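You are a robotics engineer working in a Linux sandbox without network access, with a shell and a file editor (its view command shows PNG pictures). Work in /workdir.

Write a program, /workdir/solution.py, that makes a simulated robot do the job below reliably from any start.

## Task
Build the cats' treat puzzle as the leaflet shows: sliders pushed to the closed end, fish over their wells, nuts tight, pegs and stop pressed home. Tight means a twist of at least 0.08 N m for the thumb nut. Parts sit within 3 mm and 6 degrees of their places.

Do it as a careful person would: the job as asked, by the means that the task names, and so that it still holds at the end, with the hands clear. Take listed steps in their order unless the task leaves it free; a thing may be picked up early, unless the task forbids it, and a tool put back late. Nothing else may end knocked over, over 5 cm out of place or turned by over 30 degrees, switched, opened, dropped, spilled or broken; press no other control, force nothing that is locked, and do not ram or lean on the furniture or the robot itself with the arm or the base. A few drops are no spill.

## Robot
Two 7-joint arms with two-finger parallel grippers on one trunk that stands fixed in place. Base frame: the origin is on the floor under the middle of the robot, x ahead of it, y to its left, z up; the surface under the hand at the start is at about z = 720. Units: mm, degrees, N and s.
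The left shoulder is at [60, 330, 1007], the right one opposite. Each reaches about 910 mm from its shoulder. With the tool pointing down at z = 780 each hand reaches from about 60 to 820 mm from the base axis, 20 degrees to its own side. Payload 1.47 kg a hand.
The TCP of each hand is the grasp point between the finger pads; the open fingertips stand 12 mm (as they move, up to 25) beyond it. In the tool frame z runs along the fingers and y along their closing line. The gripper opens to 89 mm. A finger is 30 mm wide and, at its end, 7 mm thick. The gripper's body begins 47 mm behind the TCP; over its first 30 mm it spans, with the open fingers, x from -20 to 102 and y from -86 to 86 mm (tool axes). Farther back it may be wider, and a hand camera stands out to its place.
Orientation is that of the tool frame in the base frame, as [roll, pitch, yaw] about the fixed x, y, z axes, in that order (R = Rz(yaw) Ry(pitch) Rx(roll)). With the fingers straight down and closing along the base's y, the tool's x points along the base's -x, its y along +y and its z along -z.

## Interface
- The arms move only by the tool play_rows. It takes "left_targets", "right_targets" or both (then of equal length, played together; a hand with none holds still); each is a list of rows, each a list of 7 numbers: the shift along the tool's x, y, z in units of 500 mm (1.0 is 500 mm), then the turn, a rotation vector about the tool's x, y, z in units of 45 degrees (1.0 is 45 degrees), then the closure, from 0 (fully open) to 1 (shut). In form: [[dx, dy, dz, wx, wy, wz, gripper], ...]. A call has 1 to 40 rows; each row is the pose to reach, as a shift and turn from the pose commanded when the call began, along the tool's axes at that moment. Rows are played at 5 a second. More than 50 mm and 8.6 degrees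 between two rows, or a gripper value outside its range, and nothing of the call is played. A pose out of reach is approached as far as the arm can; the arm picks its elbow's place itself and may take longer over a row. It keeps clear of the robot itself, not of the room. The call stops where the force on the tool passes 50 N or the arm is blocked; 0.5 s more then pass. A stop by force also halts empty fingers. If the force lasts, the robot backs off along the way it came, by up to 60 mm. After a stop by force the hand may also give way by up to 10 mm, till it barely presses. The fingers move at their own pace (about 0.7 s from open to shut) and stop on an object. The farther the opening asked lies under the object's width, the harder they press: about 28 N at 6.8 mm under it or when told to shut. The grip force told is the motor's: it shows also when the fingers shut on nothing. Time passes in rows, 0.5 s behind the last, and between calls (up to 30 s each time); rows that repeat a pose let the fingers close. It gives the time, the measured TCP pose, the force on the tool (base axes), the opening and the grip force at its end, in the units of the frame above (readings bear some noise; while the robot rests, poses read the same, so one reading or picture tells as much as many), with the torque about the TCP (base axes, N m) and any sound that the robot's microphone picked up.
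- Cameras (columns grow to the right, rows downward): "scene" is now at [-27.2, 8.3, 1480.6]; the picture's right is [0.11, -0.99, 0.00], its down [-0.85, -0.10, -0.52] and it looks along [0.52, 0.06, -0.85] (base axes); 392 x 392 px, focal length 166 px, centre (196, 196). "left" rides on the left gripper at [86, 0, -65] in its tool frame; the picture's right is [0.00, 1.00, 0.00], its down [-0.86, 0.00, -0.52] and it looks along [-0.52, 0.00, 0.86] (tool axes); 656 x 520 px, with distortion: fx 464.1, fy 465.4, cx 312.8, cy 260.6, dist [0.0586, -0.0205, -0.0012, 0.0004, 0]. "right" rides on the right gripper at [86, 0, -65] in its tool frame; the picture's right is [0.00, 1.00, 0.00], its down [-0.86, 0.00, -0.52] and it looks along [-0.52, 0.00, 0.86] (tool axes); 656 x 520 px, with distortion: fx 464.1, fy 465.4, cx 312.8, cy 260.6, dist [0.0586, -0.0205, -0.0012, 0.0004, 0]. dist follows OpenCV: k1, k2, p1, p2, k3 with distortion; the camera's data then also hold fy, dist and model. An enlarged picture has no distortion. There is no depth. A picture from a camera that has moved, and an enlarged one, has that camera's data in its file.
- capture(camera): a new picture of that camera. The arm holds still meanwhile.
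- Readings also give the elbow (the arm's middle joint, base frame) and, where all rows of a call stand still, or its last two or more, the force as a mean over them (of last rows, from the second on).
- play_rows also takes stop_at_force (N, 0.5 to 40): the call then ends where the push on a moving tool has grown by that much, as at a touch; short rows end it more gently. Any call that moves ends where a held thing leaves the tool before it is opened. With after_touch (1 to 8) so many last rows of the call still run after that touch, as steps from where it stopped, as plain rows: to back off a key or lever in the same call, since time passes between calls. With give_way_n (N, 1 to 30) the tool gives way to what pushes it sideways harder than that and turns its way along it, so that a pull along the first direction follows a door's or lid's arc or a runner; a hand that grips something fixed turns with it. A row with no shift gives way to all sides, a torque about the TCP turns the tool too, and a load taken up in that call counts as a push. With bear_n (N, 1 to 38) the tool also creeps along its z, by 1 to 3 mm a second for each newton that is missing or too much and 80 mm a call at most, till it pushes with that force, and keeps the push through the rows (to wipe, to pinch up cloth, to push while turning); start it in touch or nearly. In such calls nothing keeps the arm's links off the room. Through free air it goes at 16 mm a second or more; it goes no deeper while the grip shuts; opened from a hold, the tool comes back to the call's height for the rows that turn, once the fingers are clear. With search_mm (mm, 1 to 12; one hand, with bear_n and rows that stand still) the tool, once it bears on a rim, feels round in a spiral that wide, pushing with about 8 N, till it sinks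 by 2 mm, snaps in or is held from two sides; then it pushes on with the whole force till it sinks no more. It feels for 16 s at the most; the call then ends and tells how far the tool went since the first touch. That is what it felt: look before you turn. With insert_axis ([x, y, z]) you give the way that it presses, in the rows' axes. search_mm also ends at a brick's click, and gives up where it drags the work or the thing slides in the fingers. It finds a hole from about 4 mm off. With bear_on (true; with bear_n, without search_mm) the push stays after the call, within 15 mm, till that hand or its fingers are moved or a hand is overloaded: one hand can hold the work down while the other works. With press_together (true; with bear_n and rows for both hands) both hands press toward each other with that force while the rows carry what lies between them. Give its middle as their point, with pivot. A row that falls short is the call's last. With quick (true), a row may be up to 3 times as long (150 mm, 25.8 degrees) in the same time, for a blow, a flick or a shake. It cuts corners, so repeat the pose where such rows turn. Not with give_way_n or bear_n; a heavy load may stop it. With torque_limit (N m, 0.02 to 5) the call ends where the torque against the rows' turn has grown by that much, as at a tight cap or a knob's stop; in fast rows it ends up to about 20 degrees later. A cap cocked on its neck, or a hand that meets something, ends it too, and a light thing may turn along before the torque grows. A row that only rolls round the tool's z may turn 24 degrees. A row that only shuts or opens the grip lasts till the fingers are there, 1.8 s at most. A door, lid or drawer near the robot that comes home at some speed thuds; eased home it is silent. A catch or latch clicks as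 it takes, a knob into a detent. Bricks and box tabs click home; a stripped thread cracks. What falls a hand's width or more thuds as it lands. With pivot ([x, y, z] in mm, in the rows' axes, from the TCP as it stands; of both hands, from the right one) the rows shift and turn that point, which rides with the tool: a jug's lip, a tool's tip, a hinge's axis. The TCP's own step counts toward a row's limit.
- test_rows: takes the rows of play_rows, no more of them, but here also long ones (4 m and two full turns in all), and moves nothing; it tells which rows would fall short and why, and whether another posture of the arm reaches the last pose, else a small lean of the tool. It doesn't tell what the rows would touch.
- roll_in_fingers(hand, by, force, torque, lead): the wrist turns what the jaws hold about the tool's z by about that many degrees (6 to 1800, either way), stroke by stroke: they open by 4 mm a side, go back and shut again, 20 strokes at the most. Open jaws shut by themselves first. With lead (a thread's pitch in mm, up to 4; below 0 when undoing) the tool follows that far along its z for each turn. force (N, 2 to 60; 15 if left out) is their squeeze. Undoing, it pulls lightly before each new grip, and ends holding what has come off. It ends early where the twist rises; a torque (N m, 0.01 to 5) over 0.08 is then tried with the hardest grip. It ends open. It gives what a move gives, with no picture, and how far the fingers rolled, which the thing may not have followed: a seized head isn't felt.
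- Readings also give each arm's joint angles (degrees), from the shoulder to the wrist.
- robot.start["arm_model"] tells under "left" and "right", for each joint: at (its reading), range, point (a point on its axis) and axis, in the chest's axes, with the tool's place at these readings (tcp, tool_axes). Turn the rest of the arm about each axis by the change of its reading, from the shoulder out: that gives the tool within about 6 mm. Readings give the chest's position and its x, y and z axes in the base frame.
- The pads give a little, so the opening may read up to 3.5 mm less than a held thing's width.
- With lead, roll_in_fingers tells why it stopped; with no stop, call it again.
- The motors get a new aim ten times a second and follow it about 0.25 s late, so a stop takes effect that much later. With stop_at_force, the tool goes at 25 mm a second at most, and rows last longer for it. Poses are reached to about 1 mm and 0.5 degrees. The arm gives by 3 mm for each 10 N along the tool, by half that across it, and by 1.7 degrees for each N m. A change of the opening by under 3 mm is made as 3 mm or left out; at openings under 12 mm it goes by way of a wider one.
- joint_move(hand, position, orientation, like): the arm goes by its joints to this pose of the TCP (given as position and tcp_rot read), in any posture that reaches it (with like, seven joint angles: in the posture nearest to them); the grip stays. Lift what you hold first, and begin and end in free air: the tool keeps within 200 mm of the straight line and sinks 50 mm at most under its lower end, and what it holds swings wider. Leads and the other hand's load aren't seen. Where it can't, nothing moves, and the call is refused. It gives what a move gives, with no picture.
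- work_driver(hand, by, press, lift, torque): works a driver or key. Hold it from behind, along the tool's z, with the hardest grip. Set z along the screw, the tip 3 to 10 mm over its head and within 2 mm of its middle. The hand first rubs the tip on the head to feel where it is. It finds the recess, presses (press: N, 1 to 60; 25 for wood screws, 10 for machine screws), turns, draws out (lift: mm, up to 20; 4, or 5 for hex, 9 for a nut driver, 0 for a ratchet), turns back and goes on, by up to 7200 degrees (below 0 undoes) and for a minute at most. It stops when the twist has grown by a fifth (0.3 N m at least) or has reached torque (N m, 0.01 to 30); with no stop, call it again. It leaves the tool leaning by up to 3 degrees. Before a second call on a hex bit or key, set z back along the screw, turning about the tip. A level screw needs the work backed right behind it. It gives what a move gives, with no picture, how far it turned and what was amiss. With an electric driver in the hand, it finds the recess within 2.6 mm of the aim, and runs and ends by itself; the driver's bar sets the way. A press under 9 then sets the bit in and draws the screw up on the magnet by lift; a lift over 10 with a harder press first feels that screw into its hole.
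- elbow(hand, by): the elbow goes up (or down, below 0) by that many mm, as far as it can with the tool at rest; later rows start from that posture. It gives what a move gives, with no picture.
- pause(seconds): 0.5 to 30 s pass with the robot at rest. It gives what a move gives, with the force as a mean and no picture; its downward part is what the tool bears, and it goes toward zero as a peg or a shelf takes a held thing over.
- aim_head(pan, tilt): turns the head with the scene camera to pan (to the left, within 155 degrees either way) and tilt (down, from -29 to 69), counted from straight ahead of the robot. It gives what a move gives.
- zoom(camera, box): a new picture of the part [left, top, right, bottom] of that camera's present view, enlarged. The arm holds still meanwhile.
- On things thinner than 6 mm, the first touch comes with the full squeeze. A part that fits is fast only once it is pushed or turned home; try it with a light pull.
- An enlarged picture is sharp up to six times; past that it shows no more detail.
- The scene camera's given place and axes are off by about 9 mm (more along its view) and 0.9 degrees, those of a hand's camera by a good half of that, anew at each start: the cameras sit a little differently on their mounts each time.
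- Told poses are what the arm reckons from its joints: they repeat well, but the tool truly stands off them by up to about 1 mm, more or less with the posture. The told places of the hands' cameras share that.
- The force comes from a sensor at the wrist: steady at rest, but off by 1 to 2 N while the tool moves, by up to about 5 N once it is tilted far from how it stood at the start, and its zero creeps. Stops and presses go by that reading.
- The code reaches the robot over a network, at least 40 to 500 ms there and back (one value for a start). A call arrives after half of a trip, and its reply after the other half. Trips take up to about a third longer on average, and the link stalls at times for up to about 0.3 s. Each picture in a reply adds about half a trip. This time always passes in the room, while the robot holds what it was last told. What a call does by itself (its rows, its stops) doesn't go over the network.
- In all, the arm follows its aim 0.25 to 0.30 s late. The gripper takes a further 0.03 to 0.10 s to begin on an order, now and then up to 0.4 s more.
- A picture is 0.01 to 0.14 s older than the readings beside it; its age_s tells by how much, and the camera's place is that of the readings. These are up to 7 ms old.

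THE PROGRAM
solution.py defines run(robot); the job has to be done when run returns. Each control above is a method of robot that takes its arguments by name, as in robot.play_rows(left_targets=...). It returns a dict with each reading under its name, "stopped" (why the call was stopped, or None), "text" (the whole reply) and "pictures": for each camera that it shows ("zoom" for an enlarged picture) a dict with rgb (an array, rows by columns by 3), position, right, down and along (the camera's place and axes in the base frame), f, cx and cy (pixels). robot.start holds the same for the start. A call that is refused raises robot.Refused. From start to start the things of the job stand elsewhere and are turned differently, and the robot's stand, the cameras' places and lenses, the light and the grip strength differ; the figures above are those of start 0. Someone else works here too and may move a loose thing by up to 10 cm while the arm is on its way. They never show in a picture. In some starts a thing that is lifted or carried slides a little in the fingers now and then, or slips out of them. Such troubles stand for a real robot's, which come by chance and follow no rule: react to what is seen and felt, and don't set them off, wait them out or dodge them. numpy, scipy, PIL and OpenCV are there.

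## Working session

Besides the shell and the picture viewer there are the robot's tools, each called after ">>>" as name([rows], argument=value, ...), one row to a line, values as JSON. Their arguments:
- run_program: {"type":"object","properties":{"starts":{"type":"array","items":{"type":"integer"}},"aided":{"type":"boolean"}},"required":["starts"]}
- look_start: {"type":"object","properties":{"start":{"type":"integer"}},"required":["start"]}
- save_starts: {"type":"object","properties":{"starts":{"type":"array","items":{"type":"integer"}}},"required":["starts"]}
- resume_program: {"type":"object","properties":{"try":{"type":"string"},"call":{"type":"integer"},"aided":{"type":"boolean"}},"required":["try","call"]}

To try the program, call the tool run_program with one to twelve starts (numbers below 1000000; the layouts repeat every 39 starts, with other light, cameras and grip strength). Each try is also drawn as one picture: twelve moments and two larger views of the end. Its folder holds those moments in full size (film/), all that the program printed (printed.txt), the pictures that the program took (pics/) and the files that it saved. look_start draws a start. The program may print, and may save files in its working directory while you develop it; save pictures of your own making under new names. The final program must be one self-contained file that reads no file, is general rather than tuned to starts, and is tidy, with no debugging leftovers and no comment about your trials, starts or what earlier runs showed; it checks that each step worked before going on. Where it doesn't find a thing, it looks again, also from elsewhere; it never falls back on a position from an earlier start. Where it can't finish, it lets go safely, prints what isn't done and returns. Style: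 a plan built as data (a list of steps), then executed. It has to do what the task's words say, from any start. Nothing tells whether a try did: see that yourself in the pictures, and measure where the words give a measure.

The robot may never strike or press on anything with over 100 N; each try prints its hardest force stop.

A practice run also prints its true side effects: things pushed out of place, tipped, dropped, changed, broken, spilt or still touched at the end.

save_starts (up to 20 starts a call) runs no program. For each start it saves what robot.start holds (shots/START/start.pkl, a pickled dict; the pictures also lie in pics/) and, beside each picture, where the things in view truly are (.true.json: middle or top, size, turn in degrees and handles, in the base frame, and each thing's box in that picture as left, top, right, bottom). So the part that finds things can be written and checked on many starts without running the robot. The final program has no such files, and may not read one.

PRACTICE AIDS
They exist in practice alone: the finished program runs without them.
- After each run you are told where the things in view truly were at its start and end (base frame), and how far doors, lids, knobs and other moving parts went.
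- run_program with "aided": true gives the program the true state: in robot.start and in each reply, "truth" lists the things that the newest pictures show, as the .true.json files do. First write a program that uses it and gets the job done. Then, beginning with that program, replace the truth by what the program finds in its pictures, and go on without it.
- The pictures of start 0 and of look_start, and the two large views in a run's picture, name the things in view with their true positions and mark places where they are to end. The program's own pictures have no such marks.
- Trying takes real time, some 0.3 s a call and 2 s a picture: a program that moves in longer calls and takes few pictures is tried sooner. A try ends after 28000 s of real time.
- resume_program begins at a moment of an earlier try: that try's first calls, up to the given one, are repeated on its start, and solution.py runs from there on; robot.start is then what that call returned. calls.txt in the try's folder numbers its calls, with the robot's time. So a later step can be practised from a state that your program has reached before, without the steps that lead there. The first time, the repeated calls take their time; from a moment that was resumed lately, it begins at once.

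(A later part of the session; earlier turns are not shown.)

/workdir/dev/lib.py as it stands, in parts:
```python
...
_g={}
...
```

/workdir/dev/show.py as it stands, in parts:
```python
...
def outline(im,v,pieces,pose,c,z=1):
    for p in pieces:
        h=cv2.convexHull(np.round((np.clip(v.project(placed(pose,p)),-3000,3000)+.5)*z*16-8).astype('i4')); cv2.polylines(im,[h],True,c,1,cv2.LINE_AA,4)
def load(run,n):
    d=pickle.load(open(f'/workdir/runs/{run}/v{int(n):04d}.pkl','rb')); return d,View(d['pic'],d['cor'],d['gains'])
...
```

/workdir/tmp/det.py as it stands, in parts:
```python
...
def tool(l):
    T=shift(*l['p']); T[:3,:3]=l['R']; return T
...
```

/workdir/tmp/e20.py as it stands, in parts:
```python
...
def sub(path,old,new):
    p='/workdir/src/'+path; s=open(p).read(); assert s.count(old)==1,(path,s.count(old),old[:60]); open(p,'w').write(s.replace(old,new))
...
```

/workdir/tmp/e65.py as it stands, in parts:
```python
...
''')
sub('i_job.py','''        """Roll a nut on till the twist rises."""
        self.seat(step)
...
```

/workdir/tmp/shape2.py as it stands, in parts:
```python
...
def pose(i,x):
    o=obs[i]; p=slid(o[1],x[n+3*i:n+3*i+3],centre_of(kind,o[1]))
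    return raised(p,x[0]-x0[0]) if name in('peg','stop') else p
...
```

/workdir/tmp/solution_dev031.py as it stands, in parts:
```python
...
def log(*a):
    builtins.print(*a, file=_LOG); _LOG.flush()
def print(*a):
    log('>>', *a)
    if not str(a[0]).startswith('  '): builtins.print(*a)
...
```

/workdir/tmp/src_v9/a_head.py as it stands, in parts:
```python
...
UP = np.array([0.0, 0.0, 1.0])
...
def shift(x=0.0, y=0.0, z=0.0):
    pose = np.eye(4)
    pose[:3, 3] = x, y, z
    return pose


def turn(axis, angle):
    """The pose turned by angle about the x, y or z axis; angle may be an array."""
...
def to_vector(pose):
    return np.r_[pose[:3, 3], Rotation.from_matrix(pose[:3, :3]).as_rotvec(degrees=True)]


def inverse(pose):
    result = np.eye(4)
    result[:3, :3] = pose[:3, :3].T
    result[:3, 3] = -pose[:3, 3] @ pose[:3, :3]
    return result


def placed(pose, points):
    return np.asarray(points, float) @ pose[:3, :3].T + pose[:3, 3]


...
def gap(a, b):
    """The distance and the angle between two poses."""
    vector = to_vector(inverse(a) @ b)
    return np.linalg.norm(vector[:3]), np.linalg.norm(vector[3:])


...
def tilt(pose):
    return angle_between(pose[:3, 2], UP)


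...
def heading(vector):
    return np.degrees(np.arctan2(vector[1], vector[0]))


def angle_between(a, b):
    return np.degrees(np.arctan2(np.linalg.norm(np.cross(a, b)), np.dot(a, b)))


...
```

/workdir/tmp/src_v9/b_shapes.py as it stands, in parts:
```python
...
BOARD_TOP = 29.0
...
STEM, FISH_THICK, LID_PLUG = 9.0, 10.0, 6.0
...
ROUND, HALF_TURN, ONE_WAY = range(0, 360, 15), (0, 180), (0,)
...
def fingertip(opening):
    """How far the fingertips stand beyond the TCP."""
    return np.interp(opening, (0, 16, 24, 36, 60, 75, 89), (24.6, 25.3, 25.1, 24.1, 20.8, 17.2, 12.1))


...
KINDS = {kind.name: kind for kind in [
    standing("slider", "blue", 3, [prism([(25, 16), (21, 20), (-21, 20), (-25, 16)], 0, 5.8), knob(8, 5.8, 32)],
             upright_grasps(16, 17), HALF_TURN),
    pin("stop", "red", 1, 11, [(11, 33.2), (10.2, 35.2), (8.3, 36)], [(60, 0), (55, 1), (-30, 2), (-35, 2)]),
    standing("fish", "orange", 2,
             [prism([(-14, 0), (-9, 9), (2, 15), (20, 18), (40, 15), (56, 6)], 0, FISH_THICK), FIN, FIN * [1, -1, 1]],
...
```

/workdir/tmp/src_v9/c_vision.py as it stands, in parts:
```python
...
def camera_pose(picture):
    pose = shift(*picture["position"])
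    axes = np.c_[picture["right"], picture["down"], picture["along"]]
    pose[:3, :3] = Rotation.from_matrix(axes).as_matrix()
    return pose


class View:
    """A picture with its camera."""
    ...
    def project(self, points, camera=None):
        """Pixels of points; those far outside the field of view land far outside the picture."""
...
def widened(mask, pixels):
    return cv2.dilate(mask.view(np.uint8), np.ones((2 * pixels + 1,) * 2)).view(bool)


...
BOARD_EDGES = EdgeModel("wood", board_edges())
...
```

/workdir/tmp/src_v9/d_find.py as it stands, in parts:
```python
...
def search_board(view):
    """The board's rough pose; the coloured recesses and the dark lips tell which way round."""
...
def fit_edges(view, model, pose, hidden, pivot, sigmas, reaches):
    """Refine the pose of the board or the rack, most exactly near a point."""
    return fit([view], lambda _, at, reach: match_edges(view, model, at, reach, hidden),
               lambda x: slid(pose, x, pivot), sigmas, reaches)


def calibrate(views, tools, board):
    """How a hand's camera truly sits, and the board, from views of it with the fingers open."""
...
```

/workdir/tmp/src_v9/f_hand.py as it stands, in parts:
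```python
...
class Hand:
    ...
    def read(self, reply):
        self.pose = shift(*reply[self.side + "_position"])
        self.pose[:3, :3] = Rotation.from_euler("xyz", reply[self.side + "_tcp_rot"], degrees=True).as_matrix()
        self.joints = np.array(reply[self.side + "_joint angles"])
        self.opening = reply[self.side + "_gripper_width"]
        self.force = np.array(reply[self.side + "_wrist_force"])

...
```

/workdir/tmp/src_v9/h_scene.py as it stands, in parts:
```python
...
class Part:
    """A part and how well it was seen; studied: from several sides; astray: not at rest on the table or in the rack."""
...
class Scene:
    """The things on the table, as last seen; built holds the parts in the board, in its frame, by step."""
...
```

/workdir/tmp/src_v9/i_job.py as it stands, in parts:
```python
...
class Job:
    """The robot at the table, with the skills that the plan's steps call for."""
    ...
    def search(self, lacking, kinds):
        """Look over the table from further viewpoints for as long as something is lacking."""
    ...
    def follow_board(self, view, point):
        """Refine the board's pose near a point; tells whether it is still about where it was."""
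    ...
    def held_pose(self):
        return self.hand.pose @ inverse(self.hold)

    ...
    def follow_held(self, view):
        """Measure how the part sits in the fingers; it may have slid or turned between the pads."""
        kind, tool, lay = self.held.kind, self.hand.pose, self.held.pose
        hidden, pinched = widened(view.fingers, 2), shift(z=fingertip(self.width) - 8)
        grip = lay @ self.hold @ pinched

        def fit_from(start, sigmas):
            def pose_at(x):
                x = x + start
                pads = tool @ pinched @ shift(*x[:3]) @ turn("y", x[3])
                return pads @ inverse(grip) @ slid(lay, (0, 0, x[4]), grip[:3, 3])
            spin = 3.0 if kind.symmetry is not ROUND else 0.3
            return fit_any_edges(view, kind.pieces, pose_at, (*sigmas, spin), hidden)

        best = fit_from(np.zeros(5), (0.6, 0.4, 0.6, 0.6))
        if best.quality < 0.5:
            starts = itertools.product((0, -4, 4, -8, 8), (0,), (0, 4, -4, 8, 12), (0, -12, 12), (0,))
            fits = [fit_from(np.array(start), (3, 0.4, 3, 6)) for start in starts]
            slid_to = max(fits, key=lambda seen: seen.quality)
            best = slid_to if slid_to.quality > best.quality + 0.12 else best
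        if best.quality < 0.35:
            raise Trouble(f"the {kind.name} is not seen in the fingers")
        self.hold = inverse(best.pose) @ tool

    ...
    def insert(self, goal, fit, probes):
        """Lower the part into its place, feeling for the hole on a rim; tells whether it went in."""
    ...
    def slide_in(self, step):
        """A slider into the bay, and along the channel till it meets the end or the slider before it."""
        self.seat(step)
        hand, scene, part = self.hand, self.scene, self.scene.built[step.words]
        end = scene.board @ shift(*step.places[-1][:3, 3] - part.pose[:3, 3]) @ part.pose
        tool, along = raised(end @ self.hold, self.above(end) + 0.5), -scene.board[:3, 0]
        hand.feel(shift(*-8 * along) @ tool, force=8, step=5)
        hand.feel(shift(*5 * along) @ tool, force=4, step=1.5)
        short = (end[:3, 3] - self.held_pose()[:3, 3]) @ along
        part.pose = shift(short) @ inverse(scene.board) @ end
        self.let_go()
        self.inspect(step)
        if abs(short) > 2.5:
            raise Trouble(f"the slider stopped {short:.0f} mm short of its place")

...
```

View /workdir/tmp/s1.png

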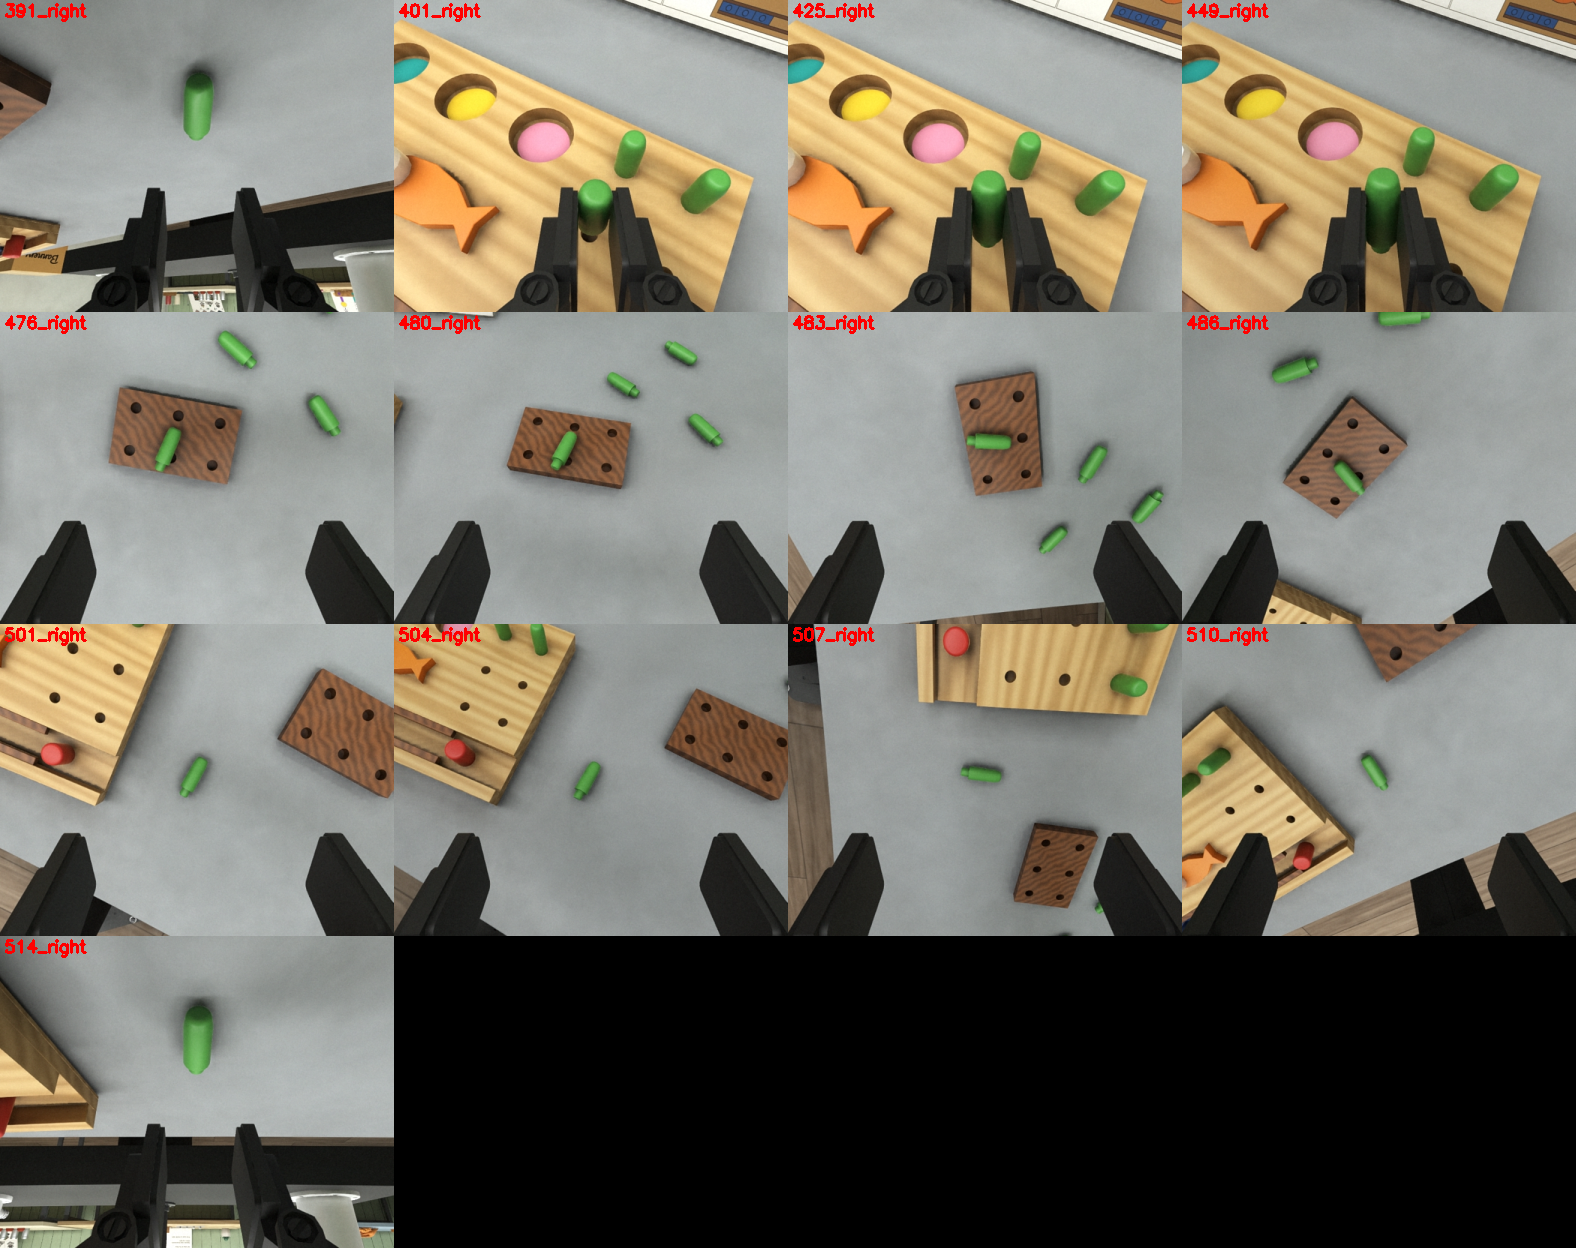

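View /workdir/tmp/s2.png

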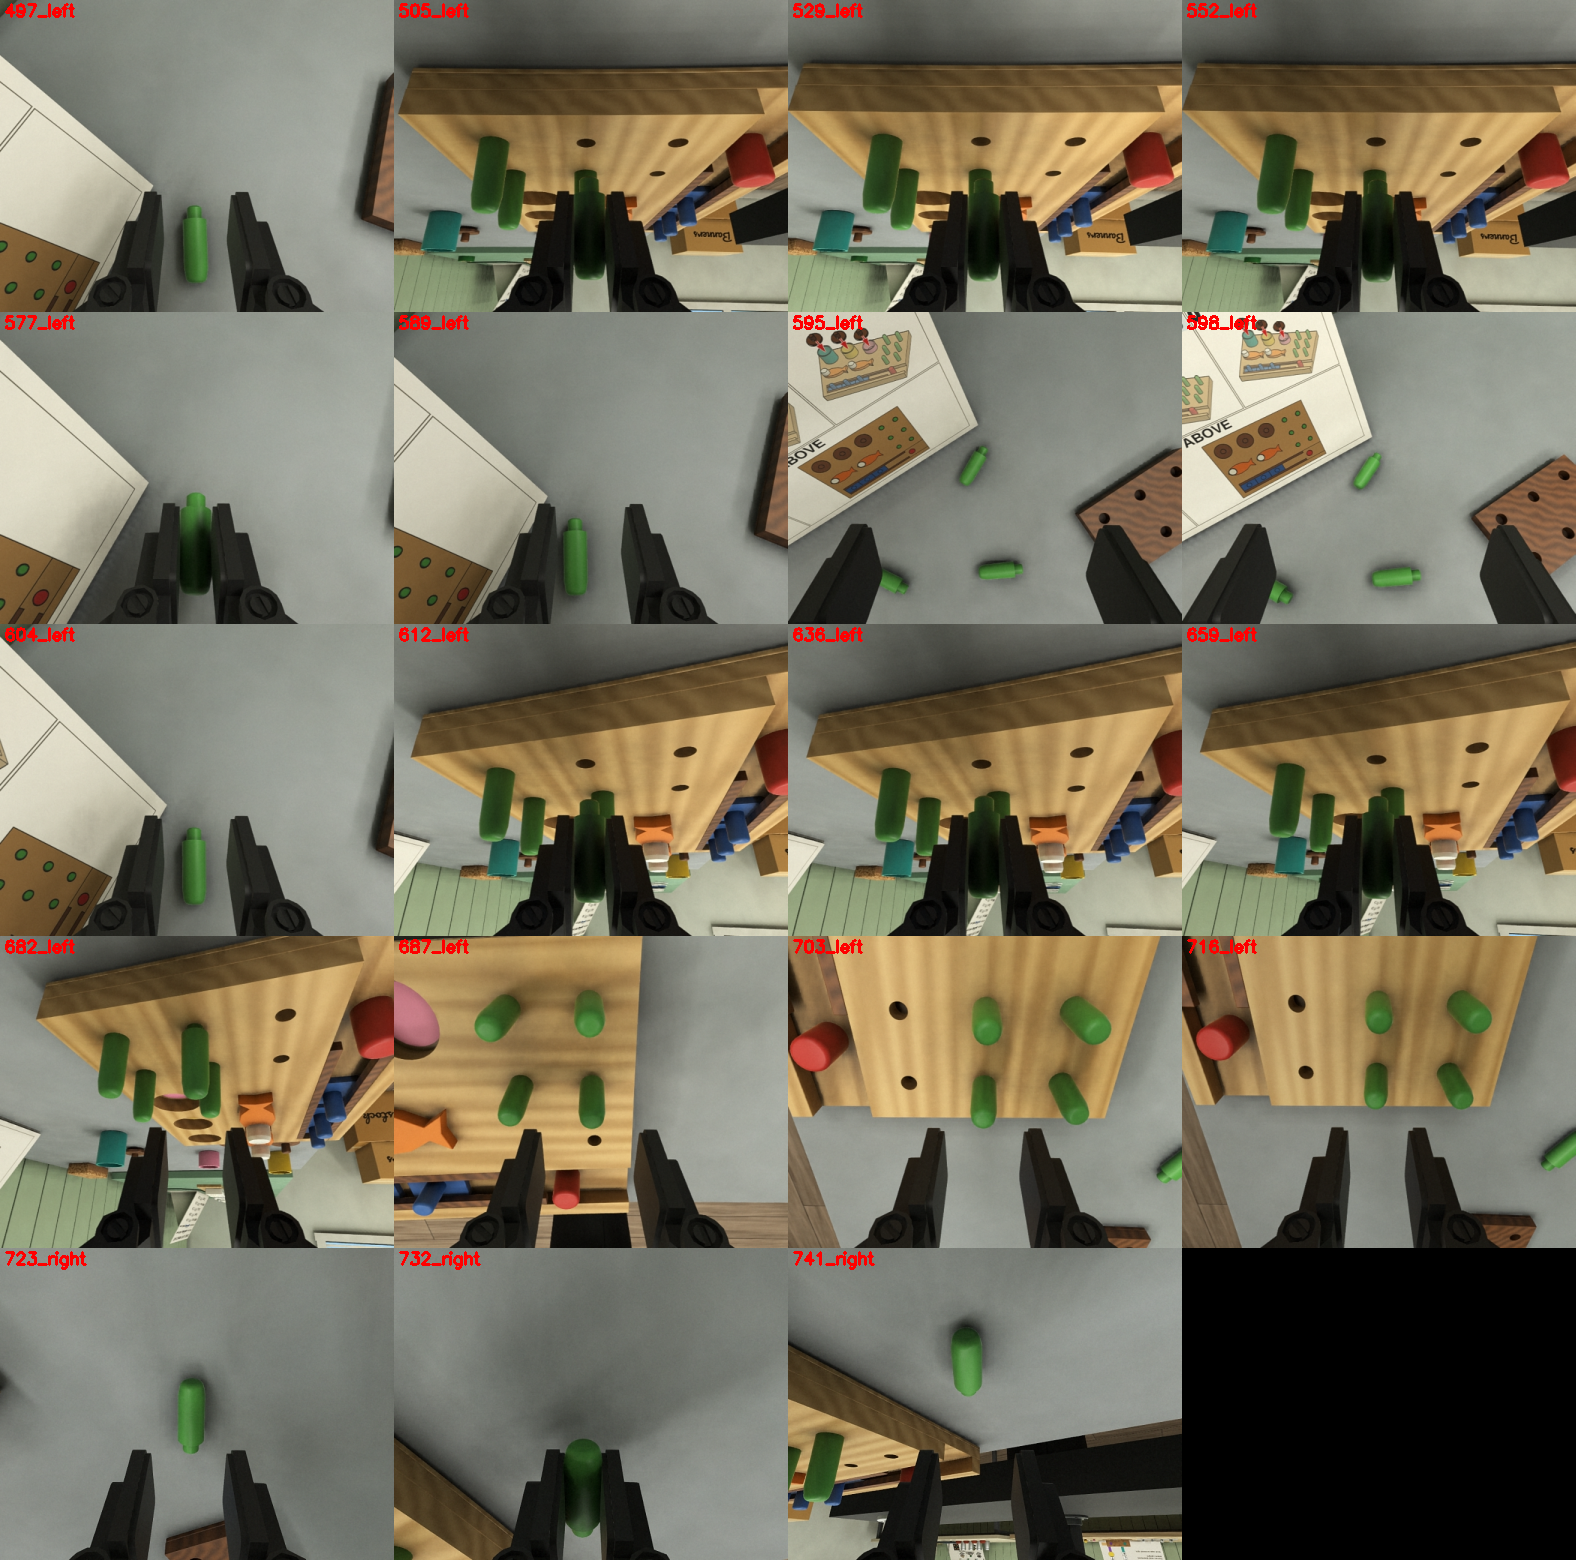

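```bash
cd /workdir && python - <<'E'
import re,glob,numpy as np
rows=[]
for f in sorted(glob.glob('runs/0[123]*/log.txt')):
    L=open(f).read().split('\n'); ch=None;n=0
    for i,l in enumerate(L):
        if l.startswith(' choose'): ch=l; n=0; held=''
        if l.startswith('  held'): held=l[7:]; n=0
        if 'feel servo' in l: n+=1
        if l.startswith('  inserted') and ch and ' peg ' in ch and ' board ' in ch:
            m=re.search(r'(left|right) board cost (\S+) lean (\d+).*tilt (\d+)>',ch)
            rows.append((int(m.group(3)),int(m.group(4))>45,m.group(1),f[5:17],n,l[11:],held[:44]))
import collections
g=collections.defaultdict(list)
for r in rows: g[r[:2]].append(r)
for k in sorted(g):
    print(k,len(g[k]),'fail',sum('False' in r[5] for r in g[k]),'feels',collections.Counter(r[4] for r in g[k]).most_common())
for r in rows:
    if r[4]>1 or (r[0] in (30,35) and r[1]): print(*r)
E
```

```text
Traceback (most recent call last):
  File "<stdin>", line 11, in <module>
AttributeError: 'NoneType' object has no attribute 'group'
```

```bash
cd /workdir && python - <<'E'
import re,glob,numpy as np
rows=[]
for f in sorted(glob.glob('runs/0[123]*/log.txt')):
    L=open(f).read().split('\n'); ch=None;n=0
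    for i,l in enumerate(L):
        if l.startswith(' choose'): ch=l; n=0; held=''
        if l.startswith('  held'): held=l[7:]; n=0
        if "'stop_at_force'" in l: n+=1
        if l.startswith('  inserted') and ch and ' peg ' in ch and ' board ' in ch:
            m=re.search(r'(left|right) board cost (\S+) lean (\d+).*tilt (\d+)>',ch)
            if m: rows.append((int(m.group(3)),int(m.group(4))>45,m.group(1),f[5:17],n,l[11:],held[:44]))
import collections
g=collections.defaultdict(list)
for r in rows: g[r[:2]].append(r)
for k in sorted(g):
    print(k,len(g[k]),'fail',sum('False' in r[5] for r in g[k]),'feels',collections.Counter(r[4] for r in g[k]).most_common())
for r in rows:
    if r[4]>1 or (r[0] in (30,35) and r[1]): print(*r)
E
```

```text
(55, True) 2 fail 0 feels [(1, 2)]
(60, True) 47 fail 0 feels [(1, 28), (3, 18), (4, 1)]
(65, True) 16 fail 0 feels [(1, 10), (3, 6)]
60 True right 015_start23/ 3 True above 2.7 off [1.6 0.5] q0.65/0.65 [-0.4  0.3 -0.1  0.1  0.3  0. ] t
65 True right 015_start23/ 3 True above 3.1 off [-0.3 -0. ] q0.71/0.71 [ 0.3 -0.   0.1 -0.   0.3 -0. ] t
60 True right 016_start44/ 3 True above 3.9 off [ 0.3 -0.2] q0.65/0.65 [-0.6  0.5 -0.6  0.3  0.3  0. ] t
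60 True right 016_start44/ 3 True above 2.3 off [0.8 0.4] q0.62/0.62 [-2.5 -0.7 -0.9  0.4  0.6  0. ] t
65 True right 016_start44/ 3 True above 3.6 off [-0.6  0.7] q0.55/0.55 [-0.4  1.3 -0.5  0.3  0.5  0. ] t
60 True right 016_start44/ 3 True above 4.2 off [ 0.3 -0.3] q0.69/0.69 [-1.   0.4 -0.3 -0.2  0.1 -0. ] t
65 True right 016_start46/ 3 True above 3.6 off [0.3 0.1] q0.74/0.74 [-0.8  0.7 -0.8  0.4  0.8  0. ] t
60 True right 016_start46/ 3 True above 2.6 off [ 0.1 -0.1] q0.63/0.63 [-1.2  0.2 -0.2 -0.1  0.6 -0. ] t
60 True right 017_start48/ 3 True above 2.8 off [0.5 0.6] q0.79/0.79 [-2.7  0.4 -0.7  0.4  0.7  0. ] t
60 True right 017_start48/ 4 True above 3.3 off [2.8 2.3] q0.70/0.70 [-2.7  0.3 -1.1 -0.4  0.2 -0. ] t
60 True right 017_start52/ 3 True above 2.8 off [0.4 0.6] q0.72/0.72 [-1.2  1.1 -0.3 -0.3  0.2 -0. ] t
60 True right 017_start84/ 3 True above 4.2 off [-0.4  0.6] q0.79/0.79 [-0.5  0.4  0.4  0.   1.1  0. ] t
60 True right 024_start54/ 3 True above 2.8 off [1.3 0.7] q0.70/0.70 [-2.   1.  -0.8  0.   0.1  0. ] t
60 True right 024_start55/ 3 True above 2.2 off [-0.3  0.2] q0.69/0.69 [-1.8 -0.8 -0.7  0.   0.   0. ] t
65 True left 031_start135 3 True above 2.8 off [ 0.1 -0.4] q0.70/0.70 [-0.2  0.4  0.8 -0.1  1.4 -0. ] t
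60 True right 031_start135 3 True above 3.7 off [1.1 0.5] q0.71/0.71 [-1.3 -0.4 -0.3 -0.4  0.3 -0. ] t
60 True right 031_start135 3 True above 2.9 off [1.  0.6] q0.76/0.76 [-0.9  0.1 -0.3  0.1  0.2  0. ] t
60 True right 031_start135 3 True above 3.7 off [ 0.9 -0.1] q0.65/0.65 [-0.6 -0.2 -0.1  0.5  0.2  0. ] t
60 True right 031_start135 3 True above 3.4 off [0.4 0.1] q0.70/0.70 [-1.6 -0.4 -0.5 -0.2  0.2 -0. ] t
60 True right 031_start135 3 True above 2.3 off [0.1 0.2] q0.76/0.76 [-1.6  0.  -0.5  0.1  0.3  0. ] t
65 True left 031_start142 3 True above 2.5 off [ 0.3 -0.4] q0.83/0.83 [-0.6  0.6  0.2  0.2  1.2  0. ] t
60 True right 031_start142 3 True above 3.6 off [0.6 0.3] q0.75/0.75 [-1.7 -0.2 -0.6  0.3  0.3  0. ] t
60 True right 031_start147 3 True above 3.0 off [0.9 0.5] q0.69/0.69 [-2.3  0.9 -0.7  0.5  0.3  0. ] t
65 True right 031_start147 3 True above 2.4 off [0.7 0.5] q0.78/0.78 [-1.5  0.7 -0.5  0.1  0.4  0. ] t
60 True left 031_start147 3 True above 2.8 off [-0.1 -0.5] q0.60/0.60 [ 1.  -0.   1.5 -0.1  1.4 -0. ] t
```

```bash
cd /workdir && export OPENBLAS_NUM_THREADS=1; cat dev/lib.py | head -30; cat runs/036_start338/pics/505_left.json; python - <<'E'
import sys,glob; sys.path.insert(0,'/workdir/dev')
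from show import *
for r in ('031_start135','031_start142','031_start147'):
    fs=sorted(glob.glob(f'/workdir/runs/{r}/v*.pkl'))
    for f in (fs[0],fs[6]):
        d=pickle.load(open(f,'rb')); print(r,d['side'],to_vector(inverse(d['tool'])@camera_pose(d['pic'])).round(2))
E
```

```text
import glob
_g={}
exec(compile(''.join(open(f).read() for f in sorted(glob.glob('/workdir/src/*.py'))),'solution','exec'),_g)
globals().update(_g)
import numpy as np, pickle, json
np.set_printoptions(suppress=True,linewidth=170,precision=2)
{"position": [490.4, -131.9, 816.0], "right": [-0.9996, -0.0288, 0.0033], "down": [-0.0087, 0.4087, 0.9127], "along": [-0.0276, 0.9123, -0.4087], "f": 464.1, "cx": 312.8, "cy": 260.6, "fy": 465.4, "dist": [0.0586, -0.0205, -0.0012, 0.0004, 0], "model": "radial", "age_s": 0.016}031_start135 left [ 86.95   0.09 -65.84 -24.42 -24.28  87.52]
031_start135 right [ 85.62   0.54 -64.3  -24.31 -24.37  87.56]
031_start142 left [ 87.03   0.49 -65.65 -24.42 -24.38  87.56]
031_start142 right [ 85.5    0.31 -59.45 -24.42 -24.3   87.46]
031_start147 left [ 86.6    0.92 -66.33 -24.36 -24.44  87.53]
031_start147 right [ 86.42  -0.94 -63.9  -24.39 -24.32  87.42]
```

```bash
cd /workdir && export OPENBLAS_NUM_THREADS=1; cat > tmp/t66.py <<'E'
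import sys,glob; sys.path.insert(0,'/workdir/dev')
from show import *
R='/workdir/runs/036_start338/pics/'
M=np.eye(4); M[:3,3]=86,0,-65; M[:3,:3]=np.c_[(0,1,0),(-0.855,0,-0.518),(-0.518,0,0.855)]; M[:3,:3]=Rotation.from_matrix(M[:3,:3]).as_matrix()
def pic(n):
    p=json.load(open(R+n+'.json')); p['rgb']=cv2.imread(R+n+'.png')[...,::-1].copy(); return p
g=View(pic('000_left')).gains
vs=[View(pic(n+'_left'),gains=g) for n in ('006','010','014')]
cor,b=calibrate(vs,[v.told@inverse(M) for v in vs],search_board(vs[-1]).pose); print(to_vector(cor),b.quality)
v=View(pic('703_left'),cor,g); board=fit_edges(v,BOARD_EDGES,shift(460,129,720)@turn('z',-88),v.fingers,np.array([460,0,749.]),(30,30,5),(20,12,6,3,2)); print('board',board.pose[:3,3],heading(board.pose[:,0]),board.quality)
K=KINDS['peg']; ims=[]
class H: pass
for n in ('505','529','552','612','636','659'):
    v=View(pic(n+'_left'),cor,g); tool=v.told@inverse(M); lean=angle_between(tool[:3,2],-UP)
    gr=[x for x in K.grasps if x.final and abs(angle_between(x.pose[:3,2],-UP)-lean)<3 and x.pose[0,2]<0 and x.spins==HALF_TURN][0]
    j=Job.__new__(Job); j.hand=H(); j.hand.pose=tool; j.width=16; j.hold=gr.pose; j.held=Part(K,shift(700,0,720)@K.rest); j.scene=Scene(); j.scene.board=board.pose
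    j.scene.built={i:Part(K,shift(*h,BOARD_TOP-STEM)) for i,h in enumerate([(85,75),(132,75),(85,25)])}
    p0=j.held_pose(); j.follow_held(v); p1=j.held_pose(); hole=placed(board.pose,(132,25,BOARD_TOP))
    ok=j.follow_board(v,hole)
    print(n,'lean %.1f'%lean,'nominal tip',p0[:3,3],'fitted',p1[:3,3],'tilt %.1f'%tilt(p1),'hole',hole,'followed',ok,placed(j.scene.board,(132,25,BOARD_TOP)))
    z=3; im=cv2.resize(v.rgb.clip(0,255).astype('u1'),None,fx=z,fy=z,interpolation=cv2.INTER_CUBIC); im=cv2.convertScaleAbs(im,alpha=1.6)
    outline(im,v,K.pieces,p0,(255,255,255),z); outline(im,v,K.pieces,p1,(255,0,255),z)
    for p in v.project(placed(j.scene.board,BOARD_EDGES.edges[:,:3])): cv2.circle(im,tuple(((np.clip(p,-99,2000)+.5)*z).astype(int)),1,(255,0,0),-1)
    ims.append(im[560:1500,830:1130])
cv2.imwrite('/workdir/tmp/s1.png',np.hstack(ims)[...,::-1])
E
python tmp/t66.py
```

```text
[-2.02  0.61 -6.83  0.09 -0.5  -0.12] 0.974676089517079
board [459.68 128.41 720.  ] -88.10988945747516 0.8426966292134831
505 lean 34.7 nominal tip [486.56  -3.78 770.72] fitted [486.24  -3.66 771.44] tilt 0.3 hole [489.02  -2.69 749.  ] followed True [486.56   0.65 749.  ]
529 lean 34.6 nominal tip [486.93  -0.35 769.95] fitted [486.4    0.27 771.29] tilt 0.1 hole [489.02  -2.69 749.  ] followed True [486.54   0.63 749.  ]
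552 lean 34.4 nominal tip [487.55   0.35 769.82] fitted [487.2    1.06 771.48] tilt 0.1 hole [489.02  -2.69 749.  ] followed True [486.16   1.2  749.  ]
612 lean 34.9 nominal tip [486.78   1.   770.4 ] fitted [485.94   0.86 770.68] tilt 0.2 hole [489.02  -2.69 749.  ] followed True [487.31   0.61 749.  ]
636 lean 34.8 nominal tip [487.76   1.22 770.13] fitted [486.57   0.89 768.73] tilt 0.6 hole [489.02  -2.69 749.  ] followed True [487.07   0.94 749.  ]
659 lean 35.2 nominal tip [488.66   2.27 772.03] fitted [487.52   2.1  770.76] tilt 0.3 hole [489.02  -2.69 749.  ] followed True [487.3    0.74 749.  ]
```

View /workdir/tmp/s1.png

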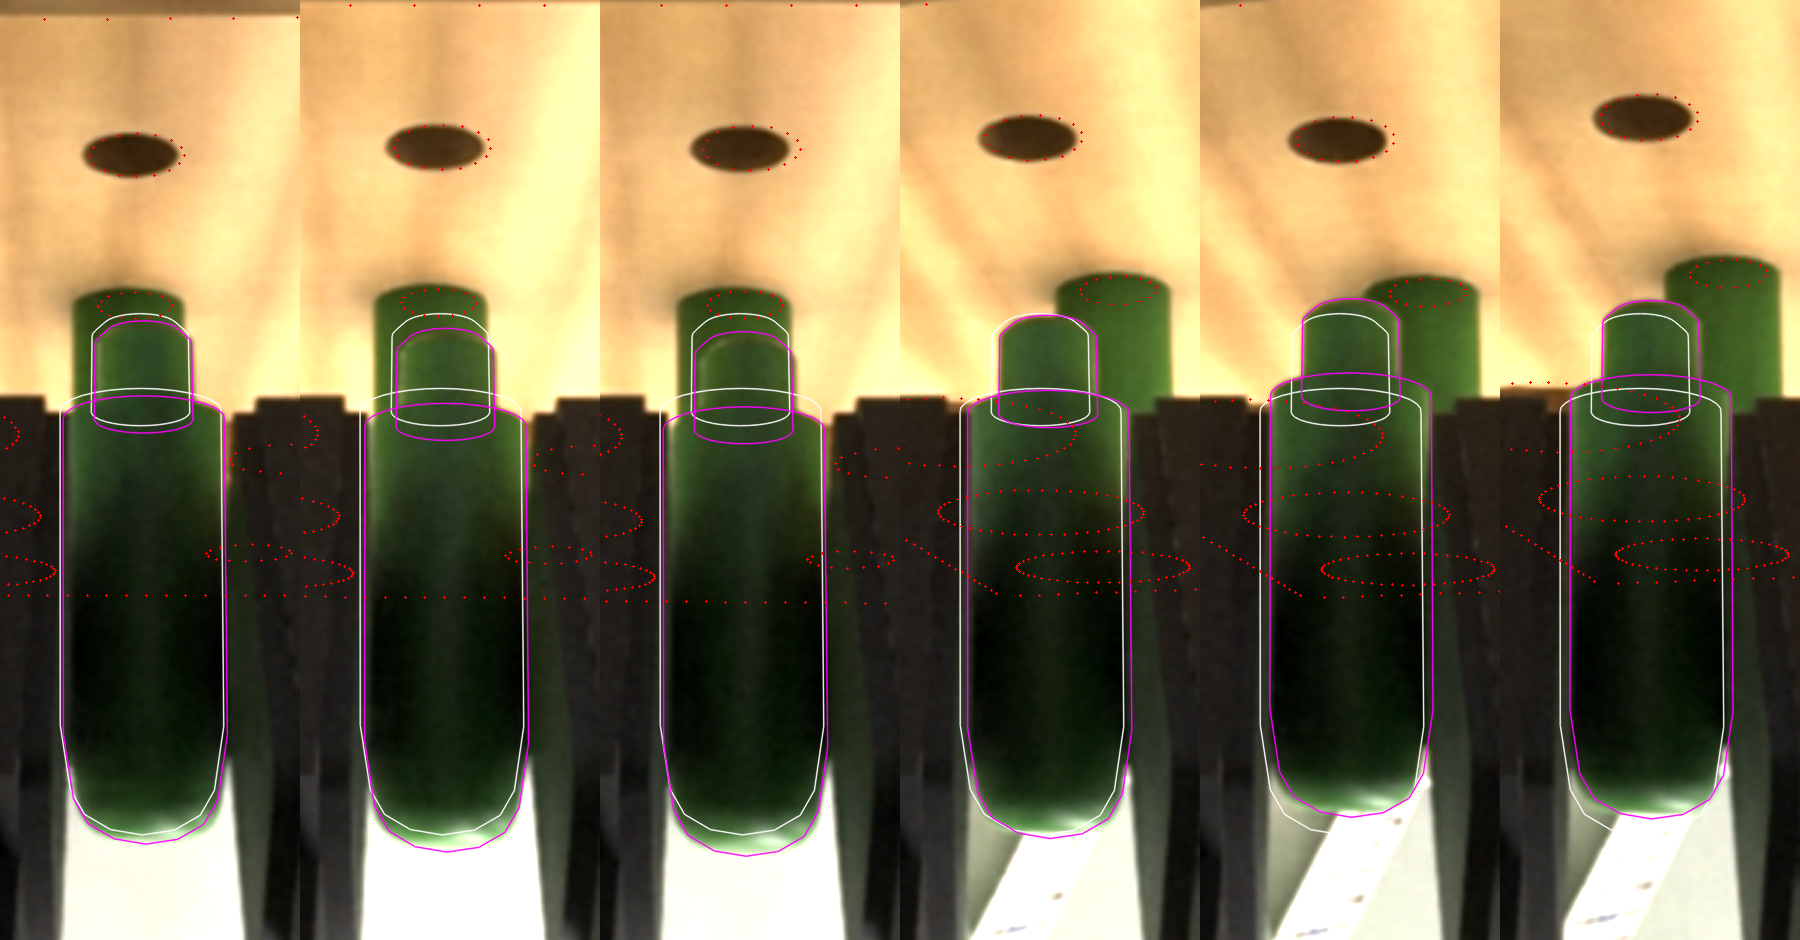

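```bash
cd /workdir && export OPENBLAS_NUM_THREADS=1; cat > tmp/t67.py <<'E'
import sys,glob; sys.path.insert(0,'/workdir/dev')
from show import *
import lib
R='/workdir/runs/036_start332/pics/'
M=np.eye(4); M[:3,3]=86,0,-65; M[:3,:3]=np.c_[(0,1,0),(-0.855,0,-0.518),(-0.518,0,0.855)]; M[:3,:3]=Rotation.from_matrix(M[:3,:3]).as_matrix()
def pic(n):
    p=json.load(open(R+n+'.json')); p['rgb']=cv2.imread(R+n+'.png')[...,::-1].copy(); return p
g=View(pic('000_right')).gains
vs=[View(pic(n+'_right'),gains=g) for n in ('029','033','037')]
cor,b=calibrate(vs,[v.told@inverse(M) for v in vs],search_board(vs[-1]).pose); print(to_vector(cor),b.quality)
K=KINDS['peg']; ims=[]
class H: pass
Q=[]; f0=lib._g['fit_any_edges']
def f1(*a):
    r=f0(*a); Q.append(r); return r
lib._g['fit_any_edges']=f1
j=Job.__new__(Job); j.hand=H(); j.width=16; j.hold=None
for n in ('401','425','449'):
    v=View(pic(n+'_right'),cor,g); tool=v.told@inverse(M); lean=angle_between(tool[:3,2],-UP)
    if j.hold is None:
        gr=min([x for x in K.grasps if x.final and x.pose[0,2]>0 and x.spins==HALF_TURN],key=lambda x:abs(angle_between(x.pose[:3,2],-UP)-lean)); j.hold=gr.pose
    j.hand.pose=tool; j.held=Part(K,shift(700,0,720)@K.rest); Q.clear()
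    p0=j.held_pose(); j.follow_held(v); p1=j.held_pose()
    print(n,'lean %.1f'%lean,'before',p0[:3,3],'fitted',p1[:3,3],'tilt %.1f'%tilt(p1),'firm q %.2f'%Q[0].quality,len(Q))
    hid=widened(v.fingers,2); piv=shift(z=fingertip(16)-8); res=[]
    for x,zz,a in itertools.product((0,-4,4),(0,4,-4),(-36,-24,-12,0,12,24,36)):
        r=f0(v,K.pieces,lambda u:tool@piv@shift(x+u[0],u[1],zz+u[2])@turn('y',a+u[3])@inverse(piv)@inverse(gr.pose),(3,.4,3,6),hid); res.append((r.quality,r.pose))
    res.sort(key=lambda r:-r[0])
    for q,p in res[:5]: print('    q%.2f'%q,to_vector(inverse(tool@piv)@p@gr.pose@piv))
    z=4; im=cv2.resize(v.rgb.clip(0,255).astype('u1'),None,fx=z,fy=z,interpolation=cv2.INTER_CUBIC); im=cv2.convertScaleAbs(im,alpha=1.4)
    outline(im,v,K.pieces,p0,(255,255,255),z); outline(im,v,K.pieces,p1,(255,0,255),z); outline(im,v,K.pieces,res[0][1],(0,255,255),z)
    ims.append(im[1050:1800,1100:1550])
cv2.imwrite('/workdir/tmp/s1.png',np.hstack(ims)[...,::-1])
E
python tmp/t67.py
```

```text
[-5.4   1.78 -5.15 -0.18 -0.07  0.04] 0.9840519787359716
401 lean 60.1 before [562.65  82.37 770.61] fitted [561.57  82.   770.5 ] tilt 0.8 firm q 0.72 1
    q0.75 [ 0.62 -0.17 -1.82 -0.   -0.19  0.  ]
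    q0.75 [ 0.67 -0.2  -1.88 -0.   -0.17  0.  ]
    q0.73 [-7.99  0.94 16.38 -0.   20.97  0.  ]
    q0.70 [-1.92 -0.04  1.32  0.   -2.07 -0.  ]
    q0.68 [-2.5  -0.04  1.96 -0.   -2.32  0.  ]
425 lean 60.6 before [561.56  82.74 770.99] fitted [563.83  84.31 772.54] tilt 1.0 firm q 0.58 1
    q0.89 [  1.9    0.08  -0.18  -0.   -20.01  -0.  ]
    q0.89 [  1.94   0.1   -0.25  -0.   -19.92   0.  ]
    q0.89 [  2.93   0.    -1.64  -0.   -18.99   0.  ]
    q0.89 [  2.26   0.06  -0.69  -0.   -19.66   0.  ]
    q0.89 [  2.38   0.07  -0.87  -0.   -19.5    0.  ]
449 lean 61.4 before [561.62  82.41 771.45] fitted [562.51  83.31 771.78] tilt 0.3 firm q 0.57 1
    q0.90 [  4.15  -0.02  -1.91  -0.   -26.49   0.  ]
    q0.90 [  4.14  -0.02  -1.93  -0.   -26.44  -0.  ]
    q0.89 [  5.15  -0.1   -3.47  -0.   -25.09   0.  ]
    q0.89 [  5.3   -0.12  -3.7   -0.   -24.86  -0.  ]
    q0.89 [  4.44  -0.03  -2.37  -0.   -26.07  -0.  ]
```

View /workdir/tmp/s1.png

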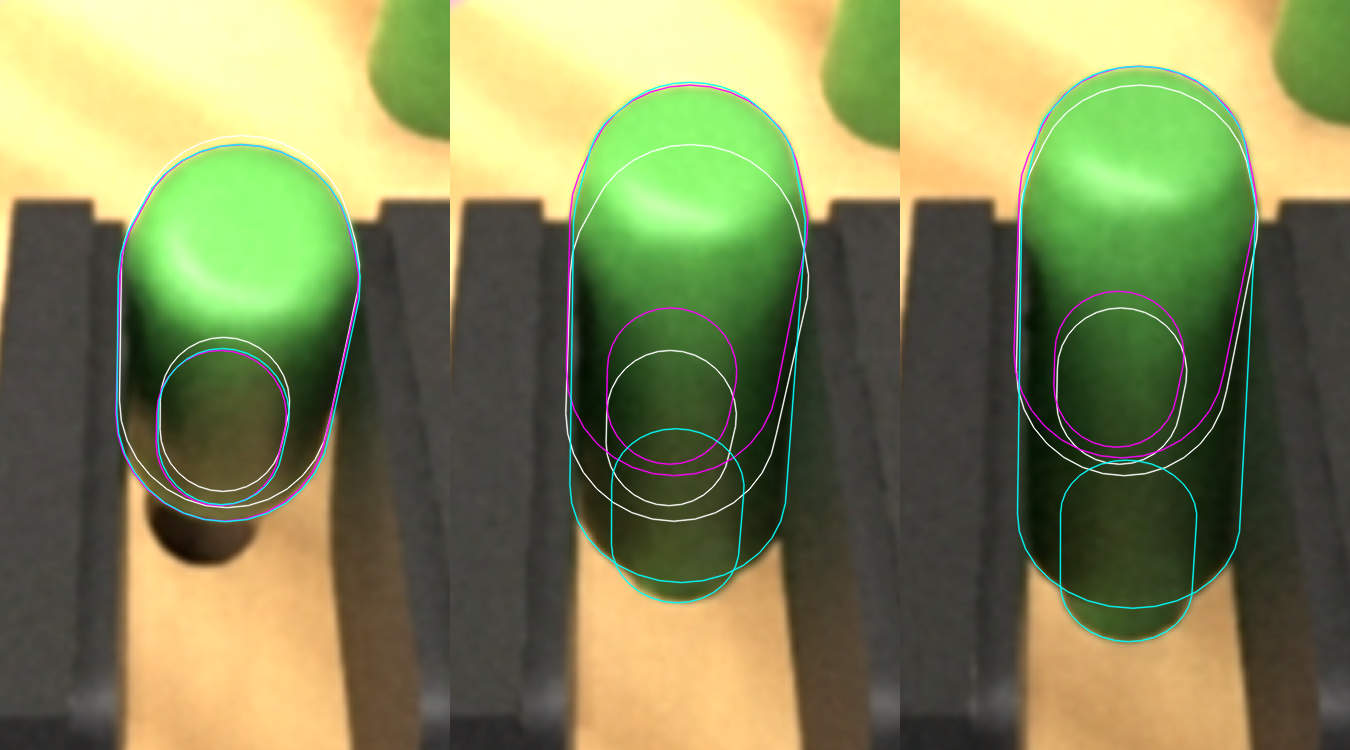

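```bash
cd /workdir && export OPENBLAS_NUM_THREADS=1; cat > tmp/t68.py <<'E'
import sys,glob,time; sys.path.insert(0,'/workdir/dev')
from show import *
import lib
class H: pass
Q=[]; f0=lib._g['fit_any_edges']
def f1(*a):
    r=f0(*a); Q.append(r); return r
lib._g['fit_any_edges']=f1
for run in sys.argv[1:]:
    for f in sorted(glob.glob(f'/workdir/runs/{run}/v*.pkl')):
        d=pickle.load(open(f,'rb'))
        if d['caller'][-1]!='hover' or 'lay' not in d or 'width' not in d: continue
        v=View(d['pic'],d['cor'],d['gains']); K=KINDS[d['held']]
        j=Job.__new__(Job); j.hand=H(); j.hand.pose=d['tool']; j.width=d['width']; j.hold=d['hold']; j.held=Part(K,d['lay']); Q.clear(); t=time.time()
        try: j.follow_held(v)
        except Trouble as e: print(run,f[-8:-4],K.name,e); continue
        w=max(Q[1:],key=lambda s:s.quality,default=None)
        if w: 
            dist=gap(Q[0].pose,w.pose)
            print(run,f[-8:-4],K.name,'firm %.2f wide %.2f ratio %.2f'%(Q[0].quality,w.quality,w.quality/Q[0].quality),'gap %.1f %.1f'%dist,'SWITCH' if gap(j.held_pose(),Q[0].pose)[0]>1e-3 else '','t%.1f'%(time.time()-t),flush=True)
        else: print(run,f[-8:-4],K.name,'firm %.2f'%Q[0].quality)
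E
cd tmp && cat > e66.py <<'E'
from e20 import *
sub('i_job.py','''        if best.quality < 0.5:
            starts = itertools.product((0, -4, 4, -8, 8), (0,), (0, 4, -4, 8, 12), (0, -12, 12), (0,))
''','''        if best.quality < 0.7:
            starts = itertools.product((0, -4, 4, -8, 8), (0,), (0, 4, -4, 8, 12), (0, -14, 14), (0,))
''')
sub('i_job.py','''slid_to.quality > best.quality + 0.12 else''','''slid_to.quality > 1.3 * best.quality else''')
sub('i_job.py','''f"the slider stopped {short:.0f} mm short of its place"''','''f"the slider stopped {abs(short):.0f} mm off its place"''')
E
python e66.py; cd ..; (python tmp/t68.py 031_start135 031_start142 031_start147 024_start53 024_start54 > tmp/o1.txt 2>&1 & python tmp/t68.py 024_start55 017_start48 017_start52 017_start84 016_start44 016_start46 > tmp/o2.txt 2>&1; wait); cat tmp/o1.txt tmp/o2.txt | wc -l; cat tmp/o1.txt tmp/o2.txt | grep -c wide; cat tmp/o1.txt tmp/o2.txt | grep -vE "firm 0\.[0-9]+$" | sort -k9 -n -r | head -40
```

```text
255
42
017_start52 0732 lid firm 0.35 wide 0.82 ratio 2.38 gap 5.2 16.9 SWITCH t1.3
016_start46 0353 peg firm 0.61 wide 0.88 ratio 1.44 gap 24.8 22.1 SWITCH t1.2
017_start84 0619 lid firm 0.62 wide 0.85 ratio 1.37 gap 2.6 1.9 SWITCH t1.5
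016_start44 0455 peg firm 0.55 wide 0.74 ratio 1.35 gap 5.7 3.4 SWITCH t1.5
017_start52 0752 lid firm 0.63 wide 0.84 ratio 1.34 gap 1.2 2.8 SWITCH t1.3
016_start44 0409 peg firm 0.62 wide 0.79 ratio 1.27 gap 27.6 21.6  t1.5
031_start147 0271 peg firm 0.69 wide 0.86 ratio 1.25 gap 21.5 17.8  t1.1
031_start135 0110 stop firm 0.60 wide 0.75 ratio 1.25 gap 0.2 2.8  t1.7
031_start147 0383 peg firm 0.70 wide 0.87 ratio 1.24 gap 20.0 18.1  t1.4
031_start147 0527 peg firm 0.60 wide 0.74 ratio 1.23 gap 1.8 0.9  t1.3
016_start46 0279 peg firm 0.66 wide 0.79 ratio 1.21 gap 24.6 22.4  t1.2
017_start84 0109 stop firm 0.64 wide 0.76 ratio 1.19 gap 17.0 12.5  t1.4
024_start55 0350 peg firm 0.61 wide 0.72 ratio 1.18 gap 13.8 11.4  t0.9
016_start46 0454 peg firm 0.63 wide 0.75 ratio 1.18 gap 24.5 22.6  t1.2
031_start147 0470 peg firm 0.69 wide 0.81 ratio 1.17 gap 20.9 18.2  t1.4
017_start84 0497 peg firm 0.69 wide 0.80 ratio 1.16 gap 8.8 11.0  t1.3
016_start44 0506 peg firm 0.60 wide 0.69 ratio 1.15 gap 5.7 8.8  t1.1
024_start54 0374 peg firm 0.63 wide 0.72 ratio 1.14 gap 6.1 2.7  t1.5
031_start135 0471 peg firm 0.65 wide 0.74 ratio 1.13 gap 4.9 2.2  t1.4
016_start44 0332 peg firm 0.65 wide 0.73 ratio 1.12 gap 6.9 9.1  t1.5
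024_start55 0134 stop firm 0.69 wide 0.77 ratio 1.11 gap 18.2 19.1  t1.3
031_start142 0464 peg firm 0.61 wide 0.67 ratio 1.10 gap 0.4 0.2  t1.0
017_start52 0584 peg firm 0.65 wide 0.71 ratio 1.10 gap 17.1 17.6  t1.3
017_start52 0130 stop firm 0.68 wide 0.74 ratio 1.08 gap 20.3 13.1  t1.5
016_start46 0393 peg firm 0.70 wide 0.75 ratio 1.08 gap 1.5 0.8  t1.2
031_start135 0297 peg firm 0.70 wide 0.75 ratio 1.07 gap 0.4 0.7  t1.5
016_start44 0641 peg firm 0.69 wide 0.74 ratio 1.07 gap 4.6 1.9  t1.4
024_start55 0503 peg firm 0.69 wide 0.73 ratio 1.06 gap 7.2 9.4  t1.1
017_start52 0721 lid firm 0.62 wide 0.66 ratio 1.05 gap 0.4 1.5  t1.4
016_start44 0236 nut firm 0.64 wide 0.67 ratio 1.05 gap 0.1 0.1  t1.5
024_start54 0322 peg firm 0.70 wide 0.73 ratio 1.04 gap 2.0 1.4  t1.5
017_start48 0553 peg firm 0.69 wide 0.72 ratio 1.04 gap 19.8 14.5  t1.4
031_start142 0225 nut firm 0.65 wide 0.66 ratio 1.01 gap 0.3 0.8  t1.5
017_start52 0513 peg firm 0.67 wide 0.68 ratio 1.01 gap 4.2 1.8  t1.1
017_start48 0511 peg firm 0.69 wide 0.65 ratio 0.94 gap 3.7 6.1  t1.5
031_start147 0593 yellow cup firm 0.68 wide 0.72 ratio 1.07 gap 0.1 0.1  t1.6
031_start142 0679 yellow cup firm 0.27 wide 0.62 ratio 2.27 gap 2.3 0.6 SWITCH t1.5
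024_start54 0543 yellow cup firm 0.63 wide 0.64 ratio 1.02 gap 0.0 0.4  t1.6
024_start54 0534 yellow cup firm 0.39 wide 0.65 ratio 1.68 gap 2.5 1.1 SWITCH t1.8
017_start52 0668 yellow cup firm 0.45 wide 0.61 ratio 1.36 gap 2.8 1.5 SWITCH t1.7
```

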